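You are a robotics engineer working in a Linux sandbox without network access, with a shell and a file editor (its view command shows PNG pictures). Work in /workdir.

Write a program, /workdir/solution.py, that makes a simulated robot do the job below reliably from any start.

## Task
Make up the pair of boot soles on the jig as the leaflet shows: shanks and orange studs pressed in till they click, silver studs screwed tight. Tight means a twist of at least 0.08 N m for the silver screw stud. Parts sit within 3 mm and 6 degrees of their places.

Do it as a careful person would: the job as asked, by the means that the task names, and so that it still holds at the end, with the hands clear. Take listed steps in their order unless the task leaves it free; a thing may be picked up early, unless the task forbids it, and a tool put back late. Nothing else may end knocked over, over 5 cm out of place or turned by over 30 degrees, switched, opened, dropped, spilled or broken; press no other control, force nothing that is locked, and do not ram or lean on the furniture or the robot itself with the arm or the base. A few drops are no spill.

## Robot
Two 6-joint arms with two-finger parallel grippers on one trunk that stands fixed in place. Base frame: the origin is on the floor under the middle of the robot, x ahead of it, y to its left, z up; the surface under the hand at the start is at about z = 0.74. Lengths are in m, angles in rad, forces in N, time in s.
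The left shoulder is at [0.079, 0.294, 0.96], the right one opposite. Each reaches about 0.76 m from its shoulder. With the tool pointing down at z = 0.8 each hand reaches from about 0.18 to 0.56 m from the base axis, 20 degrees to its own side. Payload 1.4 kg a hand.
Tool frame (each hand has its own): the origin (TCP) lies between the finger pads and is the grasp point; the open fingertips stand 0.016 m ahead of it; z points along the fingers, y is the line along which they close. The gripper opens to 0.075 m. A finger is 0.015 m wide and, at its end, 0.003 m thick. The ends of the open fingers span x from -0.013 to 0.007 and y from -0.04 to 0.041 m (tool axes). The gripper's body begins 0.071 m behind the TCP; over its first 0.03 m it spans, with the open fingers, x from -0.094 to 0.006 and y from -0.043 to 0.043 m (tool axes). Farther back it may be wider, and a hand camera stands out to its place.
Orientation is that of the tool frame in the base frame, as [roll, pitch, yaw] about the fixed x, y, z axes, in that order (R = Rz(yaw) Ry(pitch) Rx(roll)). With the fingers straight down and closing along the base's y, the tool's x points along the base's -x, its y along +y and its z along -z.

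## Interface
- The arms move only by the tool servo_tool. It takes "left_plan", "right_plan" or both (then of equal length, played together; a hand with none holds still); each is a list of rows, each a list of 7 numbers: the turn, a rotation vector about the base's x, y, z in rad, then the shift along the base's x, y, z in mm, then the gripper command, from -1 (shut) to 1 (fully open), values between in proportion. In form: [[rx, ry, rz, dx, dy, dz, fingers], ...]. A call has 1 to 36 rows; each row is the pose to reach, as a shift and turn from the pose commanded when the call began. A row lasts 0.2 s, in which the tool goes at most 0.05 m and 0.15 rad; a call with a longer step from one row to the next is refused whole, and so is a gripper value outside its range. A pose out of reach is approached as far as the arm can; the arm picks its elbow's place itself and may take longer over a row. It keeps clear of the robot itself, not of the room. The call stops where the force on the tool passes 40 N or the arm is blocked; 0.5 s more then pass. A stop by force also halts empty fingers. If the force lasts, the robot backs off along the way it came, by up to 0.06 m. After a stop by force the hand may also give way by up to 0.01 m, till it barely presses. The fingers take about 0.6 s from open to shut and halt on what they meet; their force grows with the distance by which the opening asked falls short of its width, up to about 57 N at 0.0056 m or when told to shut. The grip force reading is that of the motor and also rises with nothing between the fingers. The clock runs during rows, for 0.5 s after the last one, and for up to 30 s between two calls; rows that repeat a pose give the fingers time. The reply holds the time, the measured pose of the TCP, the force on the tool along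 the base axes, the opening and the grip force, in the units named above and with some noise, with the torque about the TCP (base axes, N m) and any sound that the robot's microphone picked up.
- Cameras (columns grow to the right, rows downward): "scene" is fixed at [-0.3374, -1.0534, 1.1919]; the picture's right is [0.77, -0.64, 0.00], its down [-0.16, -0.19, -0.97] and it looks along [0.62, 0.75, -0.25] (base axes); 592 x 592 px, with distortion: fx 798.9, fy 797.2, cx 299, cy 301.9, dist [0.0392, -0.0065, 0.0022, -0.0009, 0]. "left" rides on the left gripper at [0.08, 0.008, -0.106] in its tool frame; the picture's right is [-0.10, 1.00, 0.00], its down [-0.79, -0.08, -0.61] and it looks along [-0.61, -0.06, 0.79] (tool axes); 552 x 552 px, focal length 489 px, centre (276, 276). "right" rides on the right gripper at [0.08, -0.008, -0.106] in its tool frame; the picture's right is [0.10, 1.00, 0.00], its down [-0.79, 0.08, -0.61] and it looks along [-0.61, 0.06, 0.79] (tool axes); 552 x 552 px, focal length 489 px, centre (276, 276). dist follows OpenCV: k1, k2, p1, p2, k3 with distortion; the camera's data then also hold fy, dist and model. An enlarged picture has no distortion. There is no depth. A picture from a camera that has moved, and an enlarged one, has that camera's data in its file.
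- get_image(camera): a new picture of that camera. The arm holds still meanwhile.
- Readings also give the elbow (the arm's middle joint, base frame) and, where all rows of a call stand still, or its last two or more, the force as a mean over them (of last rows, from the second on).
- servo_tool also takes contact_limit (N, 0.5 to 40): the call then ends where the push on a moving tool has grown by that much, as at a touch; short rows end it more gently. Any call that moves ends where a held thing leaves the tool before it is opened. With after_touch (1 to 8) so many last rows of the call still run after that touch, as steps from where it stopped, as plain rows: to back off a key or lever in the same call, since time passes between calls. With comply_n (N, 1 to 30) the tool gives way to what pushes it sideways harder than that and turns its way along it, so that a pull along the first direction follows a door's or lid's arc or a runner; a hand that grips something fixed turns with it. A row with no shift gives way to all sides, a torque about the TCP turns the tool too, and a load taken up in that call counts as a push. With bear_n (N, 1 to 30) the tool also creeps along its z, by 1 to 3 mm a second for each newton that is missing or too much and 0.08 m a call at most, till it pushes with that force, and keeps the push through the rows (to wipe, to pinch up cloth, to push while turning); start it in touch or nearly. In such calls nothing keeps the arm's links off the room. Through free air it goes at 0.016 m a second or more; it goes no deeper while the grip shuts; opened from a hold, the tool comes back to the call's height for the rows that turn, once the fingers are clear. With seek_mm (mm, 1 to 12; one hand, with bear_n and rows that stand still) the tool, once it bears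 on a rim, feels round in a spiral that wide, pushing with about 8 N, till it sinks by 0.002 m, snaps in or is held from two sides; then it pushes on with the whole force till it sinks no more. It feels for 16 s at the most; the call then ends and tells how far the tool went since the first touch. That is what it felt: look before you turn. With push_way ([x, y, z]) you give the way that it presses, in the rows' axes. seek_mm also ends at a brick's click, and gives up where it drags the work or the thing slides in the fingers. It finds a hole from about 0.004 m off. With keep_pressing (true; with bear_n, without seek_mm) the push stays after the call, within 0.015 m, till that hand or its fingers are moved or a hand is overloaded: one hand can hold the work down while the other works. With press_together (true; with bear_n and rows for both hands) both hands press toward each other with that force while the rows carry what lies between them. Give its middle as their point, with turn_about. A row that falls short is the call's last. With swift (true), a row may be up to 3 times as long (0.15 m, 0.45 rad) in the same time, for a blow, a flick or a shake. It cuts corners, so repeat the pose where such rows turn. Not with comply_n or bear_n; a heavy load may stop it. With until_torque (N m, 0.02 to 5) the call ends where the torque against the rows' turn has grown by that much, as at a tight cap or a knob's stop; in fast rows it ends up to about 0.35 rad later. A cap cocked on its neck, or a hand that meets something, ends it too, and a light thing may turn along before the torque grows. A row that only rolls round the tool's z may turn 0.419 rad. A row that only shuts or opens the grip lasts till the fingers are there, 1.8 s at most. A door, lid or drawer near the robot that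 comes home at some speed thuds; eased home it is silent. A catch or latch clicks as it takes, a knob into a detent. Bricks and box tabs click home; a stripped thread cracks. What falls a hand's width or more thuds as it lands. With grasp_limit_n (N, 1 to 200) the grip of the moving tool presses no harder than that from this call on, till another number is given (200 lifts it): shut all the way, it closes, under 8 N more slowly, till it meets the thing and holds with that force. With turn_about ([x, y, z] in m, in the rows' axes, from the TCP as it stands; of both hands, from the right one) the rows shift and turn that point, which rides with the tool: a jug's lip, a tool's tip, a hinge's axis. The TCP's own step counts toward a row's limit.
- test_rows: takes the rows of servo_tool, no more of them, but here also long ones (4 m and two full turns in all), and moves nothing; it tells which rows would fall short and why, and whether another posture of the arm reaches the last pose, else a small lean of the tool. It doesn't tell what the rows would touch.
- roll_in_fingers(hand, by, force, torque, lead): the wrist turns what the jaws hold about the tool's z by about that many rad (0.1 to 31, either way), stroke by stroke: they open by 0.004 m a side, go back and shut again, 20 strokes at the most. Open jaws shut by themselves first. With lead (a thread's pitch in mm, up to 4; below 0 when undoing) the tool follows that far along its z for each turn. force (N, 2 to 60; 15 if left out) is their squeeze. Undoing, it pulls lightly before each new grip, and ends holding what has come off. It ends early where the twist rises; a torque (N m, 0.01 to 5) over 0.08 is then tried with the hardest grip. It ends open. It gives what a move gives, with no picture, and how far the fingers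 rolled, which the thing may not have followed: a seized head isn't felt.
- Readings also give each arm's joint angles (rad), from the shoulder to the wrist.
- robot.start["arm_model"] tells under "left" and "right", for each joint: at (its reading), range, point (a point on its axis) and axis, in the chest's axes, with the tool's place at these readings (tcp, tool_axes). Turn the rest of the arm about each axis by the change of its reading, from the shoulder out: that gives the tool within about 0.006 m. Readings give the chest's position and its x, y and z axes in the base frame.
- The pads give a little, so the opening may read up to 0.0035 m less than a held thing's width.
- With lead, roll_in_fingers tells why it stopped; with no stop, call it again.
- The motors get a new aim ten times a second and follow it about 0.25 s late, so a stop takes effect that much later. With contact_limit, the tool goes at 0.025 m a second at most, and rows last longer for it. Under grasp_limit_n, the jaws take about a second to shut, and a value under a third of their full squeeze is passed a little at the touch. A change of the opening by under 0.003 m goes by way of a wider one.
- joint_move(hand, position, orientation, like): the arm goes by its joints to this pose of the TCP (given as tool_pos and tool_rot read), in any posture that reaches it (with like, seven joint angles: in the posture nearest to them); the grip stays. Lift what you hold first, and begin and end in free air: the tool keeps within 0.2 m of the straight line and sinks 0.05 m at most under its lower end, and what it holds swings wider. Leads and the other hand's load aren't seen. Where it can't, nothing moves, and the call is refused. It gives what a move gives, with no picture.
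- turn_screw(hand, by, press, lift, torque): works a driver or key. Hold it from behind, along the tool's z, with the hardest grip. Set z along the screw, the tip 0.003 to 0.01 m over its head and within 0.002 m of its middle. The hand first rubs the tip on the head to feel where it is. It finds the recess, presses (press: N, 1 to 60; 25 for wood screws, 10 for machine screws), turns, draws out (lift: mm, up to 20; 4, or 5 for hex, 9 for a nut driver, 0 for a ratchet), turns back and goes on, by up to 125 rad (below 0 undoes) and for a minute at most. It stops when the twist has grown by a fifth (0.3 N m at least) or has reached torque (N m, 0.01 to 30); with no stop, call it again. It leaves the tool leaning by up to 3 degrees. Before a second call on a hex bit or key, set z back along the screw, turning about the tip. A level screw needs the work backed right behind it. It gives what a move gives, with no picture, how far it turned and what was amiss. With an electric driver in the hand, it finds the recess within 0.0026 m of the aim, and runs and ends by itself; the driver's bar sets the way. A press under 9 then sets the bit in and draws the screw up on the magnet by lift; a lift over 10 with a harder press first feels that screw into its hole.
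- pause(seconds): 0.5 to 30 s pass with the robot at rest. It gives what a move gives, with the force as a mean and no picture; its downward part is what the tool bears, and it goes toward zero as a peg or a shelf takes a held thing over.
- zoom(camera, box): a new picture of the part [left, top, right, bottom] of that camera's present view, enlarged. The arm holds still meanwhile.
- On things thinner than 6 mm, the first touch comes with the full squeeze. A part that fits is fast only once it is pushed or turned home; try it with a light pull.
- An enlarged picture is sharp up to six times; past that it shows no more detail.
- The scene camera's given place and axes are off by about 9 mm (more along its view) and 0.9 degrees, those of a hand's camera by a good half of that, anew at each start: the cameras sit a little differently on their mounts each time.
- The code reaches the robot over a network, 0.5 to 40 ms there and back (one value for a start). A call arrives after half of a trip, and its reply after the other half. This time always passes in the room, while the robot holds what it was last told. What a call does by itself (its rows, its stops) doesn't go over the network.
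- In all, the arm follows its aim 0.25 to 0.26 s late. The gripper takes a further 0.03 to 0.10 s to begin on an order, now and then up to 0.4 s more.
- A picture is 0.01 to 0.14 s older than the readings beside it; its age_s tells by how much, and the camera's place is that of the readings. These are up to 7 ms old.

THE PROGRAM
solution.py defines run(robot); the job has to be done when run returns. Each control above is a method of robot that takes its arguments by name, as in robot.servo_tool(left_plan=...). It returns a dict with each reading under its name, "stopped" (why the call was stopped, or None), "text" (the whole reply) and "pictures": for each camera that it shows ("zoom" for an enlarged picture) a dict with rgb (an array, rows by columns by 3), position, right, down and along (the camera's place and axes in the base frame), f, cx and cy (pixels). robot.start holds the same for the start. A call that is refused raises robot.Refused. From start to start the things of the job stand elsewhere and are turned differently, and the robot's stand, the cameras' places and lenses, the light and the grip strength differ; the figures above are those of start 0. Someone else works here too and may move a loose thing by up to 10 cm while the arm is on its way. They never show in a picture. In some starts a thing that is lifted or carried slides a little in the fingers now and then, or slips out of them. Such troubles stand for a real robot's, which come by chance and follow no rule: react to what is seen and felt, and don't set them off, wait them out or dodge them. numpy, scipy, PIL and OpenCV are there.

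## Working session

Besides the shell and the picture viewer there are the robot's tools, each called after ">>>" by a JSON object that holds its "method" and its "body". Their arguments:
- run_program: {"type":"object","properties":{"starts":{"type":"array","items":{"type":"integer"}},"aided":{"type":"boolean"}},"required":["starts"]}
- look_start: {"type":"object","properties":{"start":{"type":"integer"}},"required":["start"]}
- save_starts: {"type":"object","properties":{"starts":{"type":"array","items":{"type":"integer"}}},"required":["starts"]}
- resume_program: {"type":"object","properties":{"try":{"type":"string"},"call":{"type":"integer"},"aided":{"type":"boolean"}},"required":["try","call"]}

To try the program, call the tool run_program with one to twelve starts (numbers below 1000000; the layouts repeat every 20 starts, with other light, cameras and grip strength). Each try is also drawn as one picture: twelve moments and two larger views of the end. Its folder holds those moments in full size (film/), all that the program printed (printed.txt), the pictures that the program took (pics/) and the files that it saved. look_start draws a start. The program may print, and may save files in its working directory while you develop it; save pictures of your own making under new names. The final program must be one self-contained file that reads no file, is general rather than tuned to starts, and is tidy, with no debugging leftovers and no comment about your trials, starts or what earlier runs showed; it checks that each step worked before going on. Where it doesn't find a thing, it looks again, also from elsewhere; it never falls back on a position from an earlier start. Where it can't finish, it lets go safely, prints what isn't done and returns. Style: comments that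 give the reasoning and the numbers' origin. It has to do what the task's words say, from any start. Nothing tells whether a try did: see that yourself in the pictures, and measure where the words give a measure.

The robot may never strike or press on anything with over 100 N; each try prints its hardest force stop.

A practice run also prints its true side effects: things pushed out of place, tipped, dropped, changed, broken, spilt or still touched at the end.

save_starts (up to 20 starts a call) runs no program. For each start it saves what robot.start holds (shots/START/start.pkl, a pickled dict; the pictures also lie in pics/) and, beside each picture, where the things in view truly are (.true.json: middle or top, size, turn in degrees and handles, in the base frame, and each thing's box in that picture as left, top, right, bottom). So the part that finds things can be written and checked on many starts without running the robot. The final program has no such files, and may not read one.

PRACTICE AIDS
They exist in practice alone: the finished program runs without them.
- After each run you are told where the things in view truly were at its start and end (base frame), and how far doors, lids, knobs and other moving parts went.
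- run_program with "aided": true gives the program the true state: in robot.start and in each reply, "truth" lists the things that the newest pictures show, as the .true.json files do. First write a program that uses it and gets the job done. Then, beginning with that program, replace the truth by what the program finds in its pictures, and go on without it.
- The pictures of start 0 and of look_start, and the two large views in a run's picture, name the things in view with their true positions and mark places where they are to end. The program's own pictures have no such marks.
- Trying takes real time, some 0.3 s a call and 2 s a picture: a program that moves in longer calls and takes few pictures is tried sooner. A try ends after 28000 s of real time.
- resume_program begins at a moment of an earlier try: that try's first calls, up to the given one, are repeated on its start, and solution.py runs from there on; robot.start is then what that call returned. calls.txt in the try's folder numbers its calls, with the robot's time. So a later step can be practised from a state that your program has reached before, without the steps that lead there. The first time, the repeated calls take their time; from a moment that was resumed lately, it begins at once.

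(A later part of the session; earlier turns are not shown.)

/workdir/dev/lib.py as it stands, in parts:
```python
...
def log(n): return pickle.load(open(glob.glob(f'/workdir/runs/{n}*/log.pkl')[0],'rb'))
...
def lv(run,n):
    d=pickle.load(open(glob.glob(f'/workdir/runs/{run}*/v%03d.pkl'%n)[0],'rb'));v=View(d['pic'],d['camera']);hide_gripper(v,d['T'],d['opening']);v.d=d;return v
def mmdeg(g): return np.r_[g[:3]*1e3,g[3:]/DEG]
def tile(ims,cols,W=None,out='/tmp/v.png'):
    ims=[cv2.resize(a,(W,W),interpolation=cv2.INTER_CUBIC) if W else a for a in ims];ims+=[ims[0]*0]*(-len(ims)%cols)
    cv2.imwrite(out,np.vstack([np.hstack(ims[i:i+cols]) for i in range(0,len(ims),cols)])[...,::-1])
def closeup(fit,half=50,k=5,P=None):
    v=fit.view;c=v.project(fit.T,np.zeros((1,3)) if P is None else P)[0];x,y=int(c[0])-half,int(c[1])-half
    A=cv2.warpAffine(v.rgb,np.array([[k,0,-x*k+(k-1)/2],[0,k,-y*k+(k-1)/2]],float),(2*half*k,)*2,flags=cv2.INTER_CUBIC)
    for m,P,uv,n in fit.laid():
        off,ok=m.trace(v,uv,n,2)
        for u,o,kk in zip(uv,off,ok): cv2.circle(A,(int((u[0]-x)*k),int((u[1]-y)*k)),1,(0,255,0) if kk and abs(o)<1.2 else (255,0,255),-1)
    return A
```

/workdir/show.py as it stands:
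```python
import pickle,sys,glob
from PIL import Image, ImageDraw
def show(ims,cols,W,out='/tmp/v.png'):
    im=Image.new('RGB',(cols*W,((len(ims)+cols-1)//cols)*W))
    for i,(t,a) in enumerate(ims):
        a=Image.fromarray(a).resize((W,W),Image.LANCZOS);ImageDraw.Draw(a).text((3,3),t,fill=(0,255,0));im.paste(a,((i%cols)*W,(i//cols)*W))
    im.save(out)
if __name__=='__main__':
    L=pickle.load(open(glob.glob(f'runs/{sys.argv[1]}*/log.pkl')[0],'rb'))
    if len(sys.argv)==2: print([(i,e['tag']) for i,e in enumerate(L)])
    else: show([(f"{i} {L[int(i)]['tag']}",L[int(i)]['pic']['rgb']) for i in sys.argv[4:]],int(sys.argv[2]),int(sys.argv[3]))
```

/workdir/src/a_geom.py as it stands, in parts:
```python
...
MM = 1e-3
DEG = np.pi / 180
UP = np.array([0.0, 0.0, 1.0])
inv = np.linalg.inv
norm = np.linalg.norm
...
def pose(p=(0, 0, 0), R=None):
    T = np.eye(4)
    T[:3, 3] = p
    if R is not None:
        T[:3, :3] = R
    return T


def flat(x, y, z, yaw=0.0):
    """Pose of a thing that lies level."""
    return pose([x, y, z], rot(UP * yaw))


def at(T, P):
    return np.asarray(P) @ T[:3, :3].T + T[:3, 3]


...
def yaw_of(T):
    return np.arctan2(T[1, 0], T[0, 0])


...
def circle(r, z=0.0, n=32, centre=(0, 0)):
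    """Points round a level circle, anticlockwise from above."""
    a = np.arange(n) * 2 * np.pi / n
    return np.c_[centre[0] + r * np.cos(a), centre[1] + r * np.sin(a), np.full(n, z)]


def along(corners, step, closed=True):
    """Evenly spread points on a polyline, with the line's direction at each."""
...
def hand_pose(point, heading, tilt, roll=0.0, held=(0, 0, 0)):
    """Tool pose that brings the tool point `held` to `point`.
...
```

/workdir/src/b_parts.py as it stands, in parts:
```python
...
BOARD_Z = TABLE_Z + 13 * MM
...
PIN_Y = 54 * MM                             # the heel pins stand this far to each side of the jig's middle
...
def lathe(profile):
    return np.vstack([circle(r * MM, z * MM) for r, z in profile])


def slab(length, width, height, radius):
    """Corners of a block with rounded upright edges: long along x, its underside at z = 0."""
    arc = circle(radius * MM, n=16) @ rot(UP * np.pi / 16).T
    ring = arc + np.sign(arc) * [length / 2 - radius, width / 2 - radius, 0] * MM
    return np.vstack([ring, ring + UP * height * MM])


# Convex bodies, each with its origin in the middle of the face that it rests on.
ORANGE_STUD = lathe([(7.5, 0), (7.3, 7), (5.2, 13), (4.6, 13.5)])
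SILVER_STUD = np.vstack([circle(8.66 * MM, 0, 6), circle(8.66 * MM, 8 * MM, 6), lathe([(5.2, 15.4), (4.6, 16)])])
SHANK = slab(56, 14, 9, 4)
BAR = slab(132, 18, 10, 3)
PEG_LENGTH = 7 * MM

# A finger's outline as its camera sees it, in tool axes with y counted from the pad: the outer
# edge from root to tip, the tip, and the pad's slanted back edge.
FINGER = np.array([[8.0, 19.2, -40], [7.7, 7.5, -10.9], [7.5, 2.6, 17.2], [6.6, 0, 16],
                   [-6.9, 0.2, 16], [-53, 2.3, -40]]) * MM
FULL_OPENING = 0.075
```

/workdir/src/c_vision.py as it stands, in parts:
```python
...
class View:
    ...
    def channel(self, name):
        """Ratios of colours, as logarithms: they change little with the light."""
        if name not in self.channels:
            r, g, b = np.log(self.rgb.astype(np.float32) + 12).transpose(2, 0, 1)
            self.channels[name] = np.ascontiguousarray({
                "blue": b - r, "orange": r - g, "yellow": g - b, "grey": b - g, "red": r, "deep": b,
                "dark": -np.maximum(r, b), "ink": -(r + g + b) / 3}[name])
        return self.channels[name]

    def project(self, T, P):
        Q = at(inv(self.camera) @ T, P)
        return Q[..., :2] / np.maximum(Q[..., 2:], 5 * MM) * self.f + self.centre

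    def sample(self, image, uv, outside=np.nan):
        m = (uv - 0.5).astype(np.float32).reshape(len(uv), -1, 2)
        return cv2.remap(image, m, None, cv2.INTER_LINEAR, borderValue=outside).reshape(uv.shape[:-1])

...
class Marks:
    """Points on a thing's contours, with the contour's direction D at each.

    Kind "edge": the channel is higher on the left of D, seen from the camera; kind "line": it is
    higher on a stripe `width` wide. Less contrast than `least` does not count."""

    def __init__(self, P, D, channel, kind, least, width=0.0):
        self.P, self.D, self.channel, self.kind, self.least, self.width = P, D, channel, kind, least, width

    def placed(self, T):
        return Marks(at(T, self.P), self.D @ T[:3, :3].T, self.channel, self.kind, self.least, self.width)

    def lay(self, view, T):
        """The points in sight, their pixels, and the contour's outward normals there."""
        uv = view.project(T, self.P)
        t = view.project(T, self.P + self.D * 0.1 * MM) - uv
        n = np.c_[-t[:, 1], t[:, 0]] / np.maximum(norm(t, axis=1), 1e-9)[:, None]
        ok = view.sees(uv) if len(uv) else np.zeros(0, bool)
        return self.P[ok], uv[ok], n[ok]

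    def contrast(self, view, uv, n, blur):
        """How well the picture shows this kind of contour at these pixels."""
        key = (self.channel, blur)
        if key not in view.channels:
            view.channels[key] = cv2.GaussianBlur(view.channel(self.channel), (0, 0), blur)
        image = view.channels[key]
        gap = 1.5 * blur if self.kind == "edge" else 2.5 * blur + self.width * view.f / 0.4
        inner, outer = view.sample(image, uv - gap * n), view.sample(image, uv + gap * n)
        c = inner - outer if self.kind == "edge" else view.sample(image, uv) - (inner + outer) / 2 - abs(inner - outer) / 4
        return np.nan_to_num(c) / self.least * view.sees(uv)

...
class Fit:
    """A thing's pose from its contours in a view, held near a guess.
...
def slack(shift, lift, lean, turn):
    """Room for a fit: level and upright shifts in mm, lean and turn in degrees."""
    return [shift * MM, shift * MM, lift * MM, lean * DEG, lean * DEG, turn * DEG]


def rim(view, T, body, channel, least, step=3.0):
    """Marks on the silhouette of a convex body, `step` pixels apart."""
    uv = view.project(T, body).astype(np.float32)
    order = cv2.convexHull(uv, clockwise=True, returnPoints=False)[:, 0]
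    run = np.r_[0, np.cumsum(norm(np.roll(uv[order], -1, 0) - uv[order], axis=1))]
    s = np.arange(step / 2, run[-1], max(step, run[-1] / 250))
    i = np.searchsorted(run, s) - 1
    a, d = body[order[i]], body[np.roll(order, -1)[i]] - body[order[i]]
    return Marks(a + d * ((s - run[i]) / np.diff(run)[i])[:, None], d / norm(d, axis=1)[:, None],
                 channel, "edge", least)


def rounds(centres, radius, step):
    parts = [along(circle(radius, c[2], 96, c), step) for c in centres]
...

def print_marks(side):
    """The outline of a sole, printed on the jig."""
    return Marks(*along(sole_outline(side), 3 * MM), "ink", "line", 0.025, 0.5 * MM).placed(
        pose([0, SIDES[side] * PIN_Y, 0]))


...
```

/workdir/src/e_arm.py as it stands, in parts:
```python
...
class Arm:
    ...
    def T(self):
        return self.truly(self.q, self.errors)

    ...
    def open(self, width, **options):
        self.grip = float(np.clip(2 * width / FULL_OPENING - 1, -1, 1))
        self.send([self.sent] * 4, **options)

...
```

View /tmp/v.png

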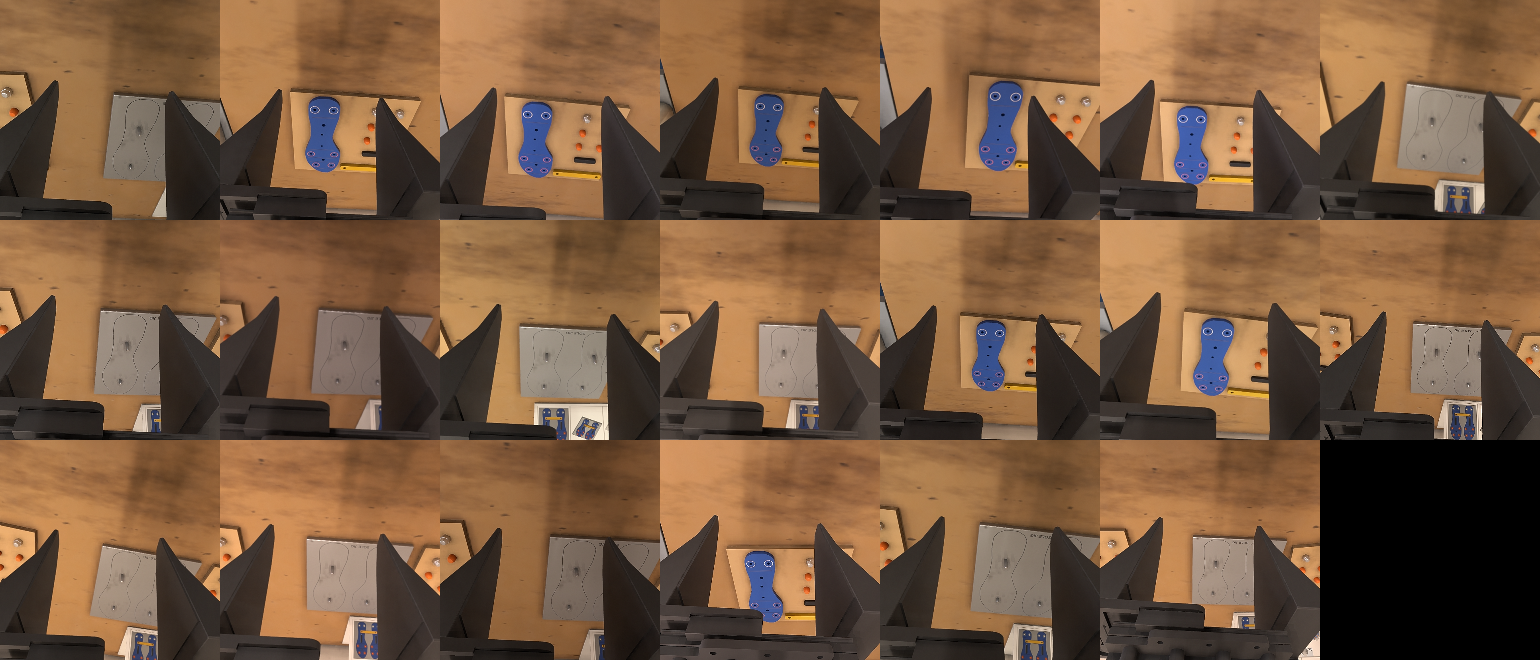

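```bash
cd /workdir && python3 - <<'E'
p='src/b_parts.py';s=open(p).read()
a=s.index("# Convex bodies");b=s.index("# A finger's outline")
s=s[:a]+'''# Convex bodies, each with its origin in the middle of the face that it rests on.
ORANGE_BODY = lathe([(7.5, 0), (7.3, 7), (5.2, 13), (4.6, 13.5)])
HEXAGON, HEXAGON_HEIGHT = circle(8.66 * MM, n=6), 9 * MM
SILVER_CONE = lathe([(7, 9), (5.1, 15.4), (4.5, 16)])
SILVER_BODY = np.vstack([HEXAGON, HEXAGON + UP * HEXAGON_HEIGHT, SILVER_CONE])
SHANK_BODY = slab(56, 14, 9, 4)
BAR_BODY = slab(132, 18, 10, 3)
PEG = lathe([(2.8, 0), (2.8, -5.7), (1.5, -7)])
PEG_LENGTH = 7 * MM

'''+s[b:]
open(p,'w').write(s)

p='src/c_vision.py';s=open(p).read()
s=s.replace('''            r, g, b = np.log(self.rgb.astype(np.float32) + 12).transpose(2, 0, 1)
''','''            colour = np.log(self.rgb.astype(np.float32) + 12)
            r, g, b = colour.transpose(2, 0, 1)
''').replace('''"ink": -(r + g + b) / 3}''','''"ink": -(r + g + b) / 3, "colour": colour}''')
s=s.replace('''        return cv2.remap(image, m, None, cv2.INTER_LINEAR, borderValue=outside).reshape(uv.shape[:-1])''',
'''        values = cv2.remap(image, m, None, cv2.INTER_LINEAR, borderValue=(outside,) * 3)
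        return values.reshape(uv.shape[:-1] + image.shape[2:])''')
s=s.replace('''it is
    higher on a stripe `width` wide. Less''','''it is
    higher on a stripe `width` wide; kind "step": the colour changes in any way. Less''')
s=s.replace('''        gap = 1.5 * blur if self.kind == "edge" else 2.5 * blur + self.width * view.f / 0.4
        inner, outer = view.sample(image, uv - gap * n), view.sample(image, uv + gap * n)
        c = inner - outer if self.kind == "edge" else view.sample(image, uv) - (inner + outer) / 2 - abs(inner - outer) / 4
''','''        gap = 2.5 * blur + self.width * view.f / 0.4 if self.kind == "line" else 1.5 * blur
        inner, outer = view.sample(image, uv - gap * n), view.sample(image, uv + gap * n)
        c = inner - outer
        if self.kind == "line":
            c = view.sample(image, uv) - (inner + outer) / 2 - abs(c) / 4
        elif self.kind == "step":
            c = norm(c, axis=-1)
''')
s=s.replace('''    def lay(self, view, T):''','''    def only(self, keep):
        return Marks(self.P[keep], self.D[keep], self.channel, self.kind, self.least, self.width)

    def beside(self, view, T, body):
        """Those marks that lie outside a convex body's silhouette."""
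        hull = cv2.convexHull(view.project(T, body).astype(np.float32))
        return self.only(np.array([cv2.pointPolygonTest(hull, (float(u), float(v)), True) < -1
                                   for u, v in view.project(T, self.P)], bool))

    def lay(self, view, T):''')
s=s.replace('''def rim(view, T, body, channel, least, step=3.0):''','''def rim(view, T, body, channel, least, kind="edge", step=2.5):''').replace('''                 channel, "edge", least)


def rounds''','''                 channel, kind, least)


def rounds''')
s=s.replace('''def print_marks(side):''','''def silver_marks(view, T):
    """The steel mirrors what is round it, so any change of colour counts: on the hexagon's
    edges that face the camera, and on the cone's outline."""
    eye = at(inv(T), view.camera[:3, 3])
    P, D = along(HEXAGON, 0.8 * MM)
    foot = Marks(P, D, "colour", "step", 0.12)
    facing = (np.cross(D, UP) * (eye - P)).sum(1) > 0
    shoulder = foot.placed(pose(UP * HEXAGON_HEIGHT))
    return [foot.only(facing), shoulder.only(facing), shoulder.only(~facing).beside(view, T, SILVER_CONE),
            rim(view, T, SILVER_CONE, "colour", 0.12, "step")]


def pegged_marks(body, channel, least, pegs=()):
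    """The outline of a body and of the pegs that show under it."""
    def marks(view, T):
        found = [rim(view, T, body, channel, least)]
        for x in pegs:
            peg = PEG + [x, 0, 0]
            found[0] = found[0].beside(view, T, peg)
            found.append(rim(view, T, peg, channel, least).beside(view, T, body))
        return found
    return marks


def bar_marks(view, T):
    P, D = rounds([(x, 0, BAR_BODY[:, 2].max()) for x in (-PIN_Y, PIN_Y)], 3.9 * MM, 1 * MM)
    return [rim(view, T, BAR_BODY, "yellow", 0.15), Marks(P, -D, "red", "edge", 0.15)]


def print_marks(side):''')
open(p,'w').write(s)
E
cat > dev/t24.py <<'E'
exec(open('/workdir/dev/lib.py').read())
ims=[]
def hv(run,n,held,marks,sl,search=12,body=None):
    v=lv(run,n);T=v.d['T']
    f=Fit(v,marks,T@held,sl,search=search);h=inv(T)@f.T
    print(run,n,round(f.share,2),f.count,h[:3,3]*1e3,mmdeg(f.x),mmdeg(f.doubt));ims.append(closeup(f,40,5,np.array([[0,0,0.005]])))
H0=inv(hand_pose(np.zeros(3),0,0,held=np.array([0,0,18])*MM));H13=inv(hand_pose(np.zeros(3),0,13*DEG,held=np.array([1.1,0,19.6])*MM))
sl=np.array([1.5*MM,0.3*MM,1.5*MM,0.5*DEG,2*DEG,1*DEG])
for n in(4,5,7,9): hv('016',n,H0,silver_marks,sl)
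for n in(4,5,7,9): hv('017',n,H13,silver_marks,sl)
for run,n,T in(('017',1,flat(0.4372,-0.2873,BOARD_Z,0.05)),('017',2,flat(0.4362,-0.2873,BOARD_Z,0.05)),('017',3,flat(0.4362,-0.2873,BOARD_Z,0.05)),('017',13,flat(0.4625,-0.0165,0.766,34*DEG))):
    v=lv(run,n);f=Fit(v,silver_marks,T,slack(2,1,0.3,5),search=12);print(run,n,round(f.share,2),f.count,f.T[:3,3]*1e3,yaw_of(f.T)/DEG,mmdeg(f.doubt));ims.append(closeup(f,40,5,np.array([[0,0,0.005]])))
H45=inv(hand_pose(np.zeros(3),0,45*DEG,held=np.array([10.4,-0.3,17.8])*MM))
import os
for f in sorted(glob.glob('/workdir/runs/012*/v*.pkl')):
    n=int(f[-7:-4]);d=pickle.load(open(f,'rb'))
    if d['side']=='right' and d['opening']<0.02: hv('012',n,H45,pegged_marks(ORANGE_BODY,'orange',0.12,[0]),sl)
tile(ims,4)
E
python3 dev/t24.py
```

```text
016 4 0.85 56 [-0.604 -0.017 17.138] [ 0.604 -0.017  0.862  0.055 -0.785 -0.062] [0.402 0.131 0.637 0.454 0.886 0.895]
016 5 0.88 57 [-0.494 -0.024 16.999] [ 0.494 -0.024  1.001  0.072 -0.396 -0.117] [0.383 0.123 0.638 0.449 0.816 0.878]
016 7 0.91 60 [-0.442 -0.065 16.873] [ 0.442 -0.065  1.127  0.189 -0.424 -0.195] [0.365 0.12  0.599 0.446 0.815 0.878]
016 9 0.91 60 [-0.396 -0.064 16.783] [ 0.396 -0.064  1.217  0.166 -0.48  -0.206] [0.355 0.119 0.583 0.445 0.803 0.876]
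017 4 0.78 51 [ 0.862 -0.05  19.388] [ 0.184 -0.05   0.26  -0.026  0.086 -0.019] [0.505 0.136 0.474 0.463 0.922 0.944]
017 5 0.87 58 [ 1.168 -0.038 18.858] [-0.233 -0.038  0.708  0.025 -0.943 -0.015] [0.482 0.131 0.47  0.459 0.898 0.92 ]
017 7 0.9 60 [ 1.205 -0.004 18.788] [-0.285 -0.004  0.767 -0.032 -1.121 -0.019] [0.475 0.13  0.474 0.46  0.897 0.913]
017 9 0.88 59 [ 1.164 -0.049 18.825] [-0.237 -0.049  0.74   0.039 -1.072 -0.027] [0.489 0.132 0.493 0.457 0.875 0.915]
017 1 0.77 100 [ 437.228 -287.116  752.422] 3.9413104585009338 [0.277 0.143 0.882 0.294 0.29  1.444]
017 2 0.84 112 [ 436.577 -286.994  752.577] 3.427532128057573 [0.445 0.081 0.478 0.279 0.289 1.238]
017 3 0.75 97 [ 436.034 -287.103  752.379] 4.348524890208281 [0.438 0.086 0.406 0.289 0.29  1.278]
017 13 0.55 77 [463.552 -17.174 766.586] 31.299670481486093 [0.099 0.466 0.431 0.289 0.284 1.72 ]
012 7 0.41 24 [10.201 -0.243 17.599] [-0.002  0.057  0.283  0.052  1.324 -0.034] [1.101 0.138 0.361 0.469 1.703 0.998]
012 9 0.79 45 [ 9.748  0.052 18.163] [ 0.718  0.352  0.204 -0.     0.869  0.007] [0.888 0.105 0.282 0.426 1.012 0.998]
012 11 0.77 44 [ 9.831  0.039 18.091] [ 0.608  0.339  0.196 -0.042  1.004  0.009] [0.96  0.106 0.312 0.425 1.077 0.998]
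```

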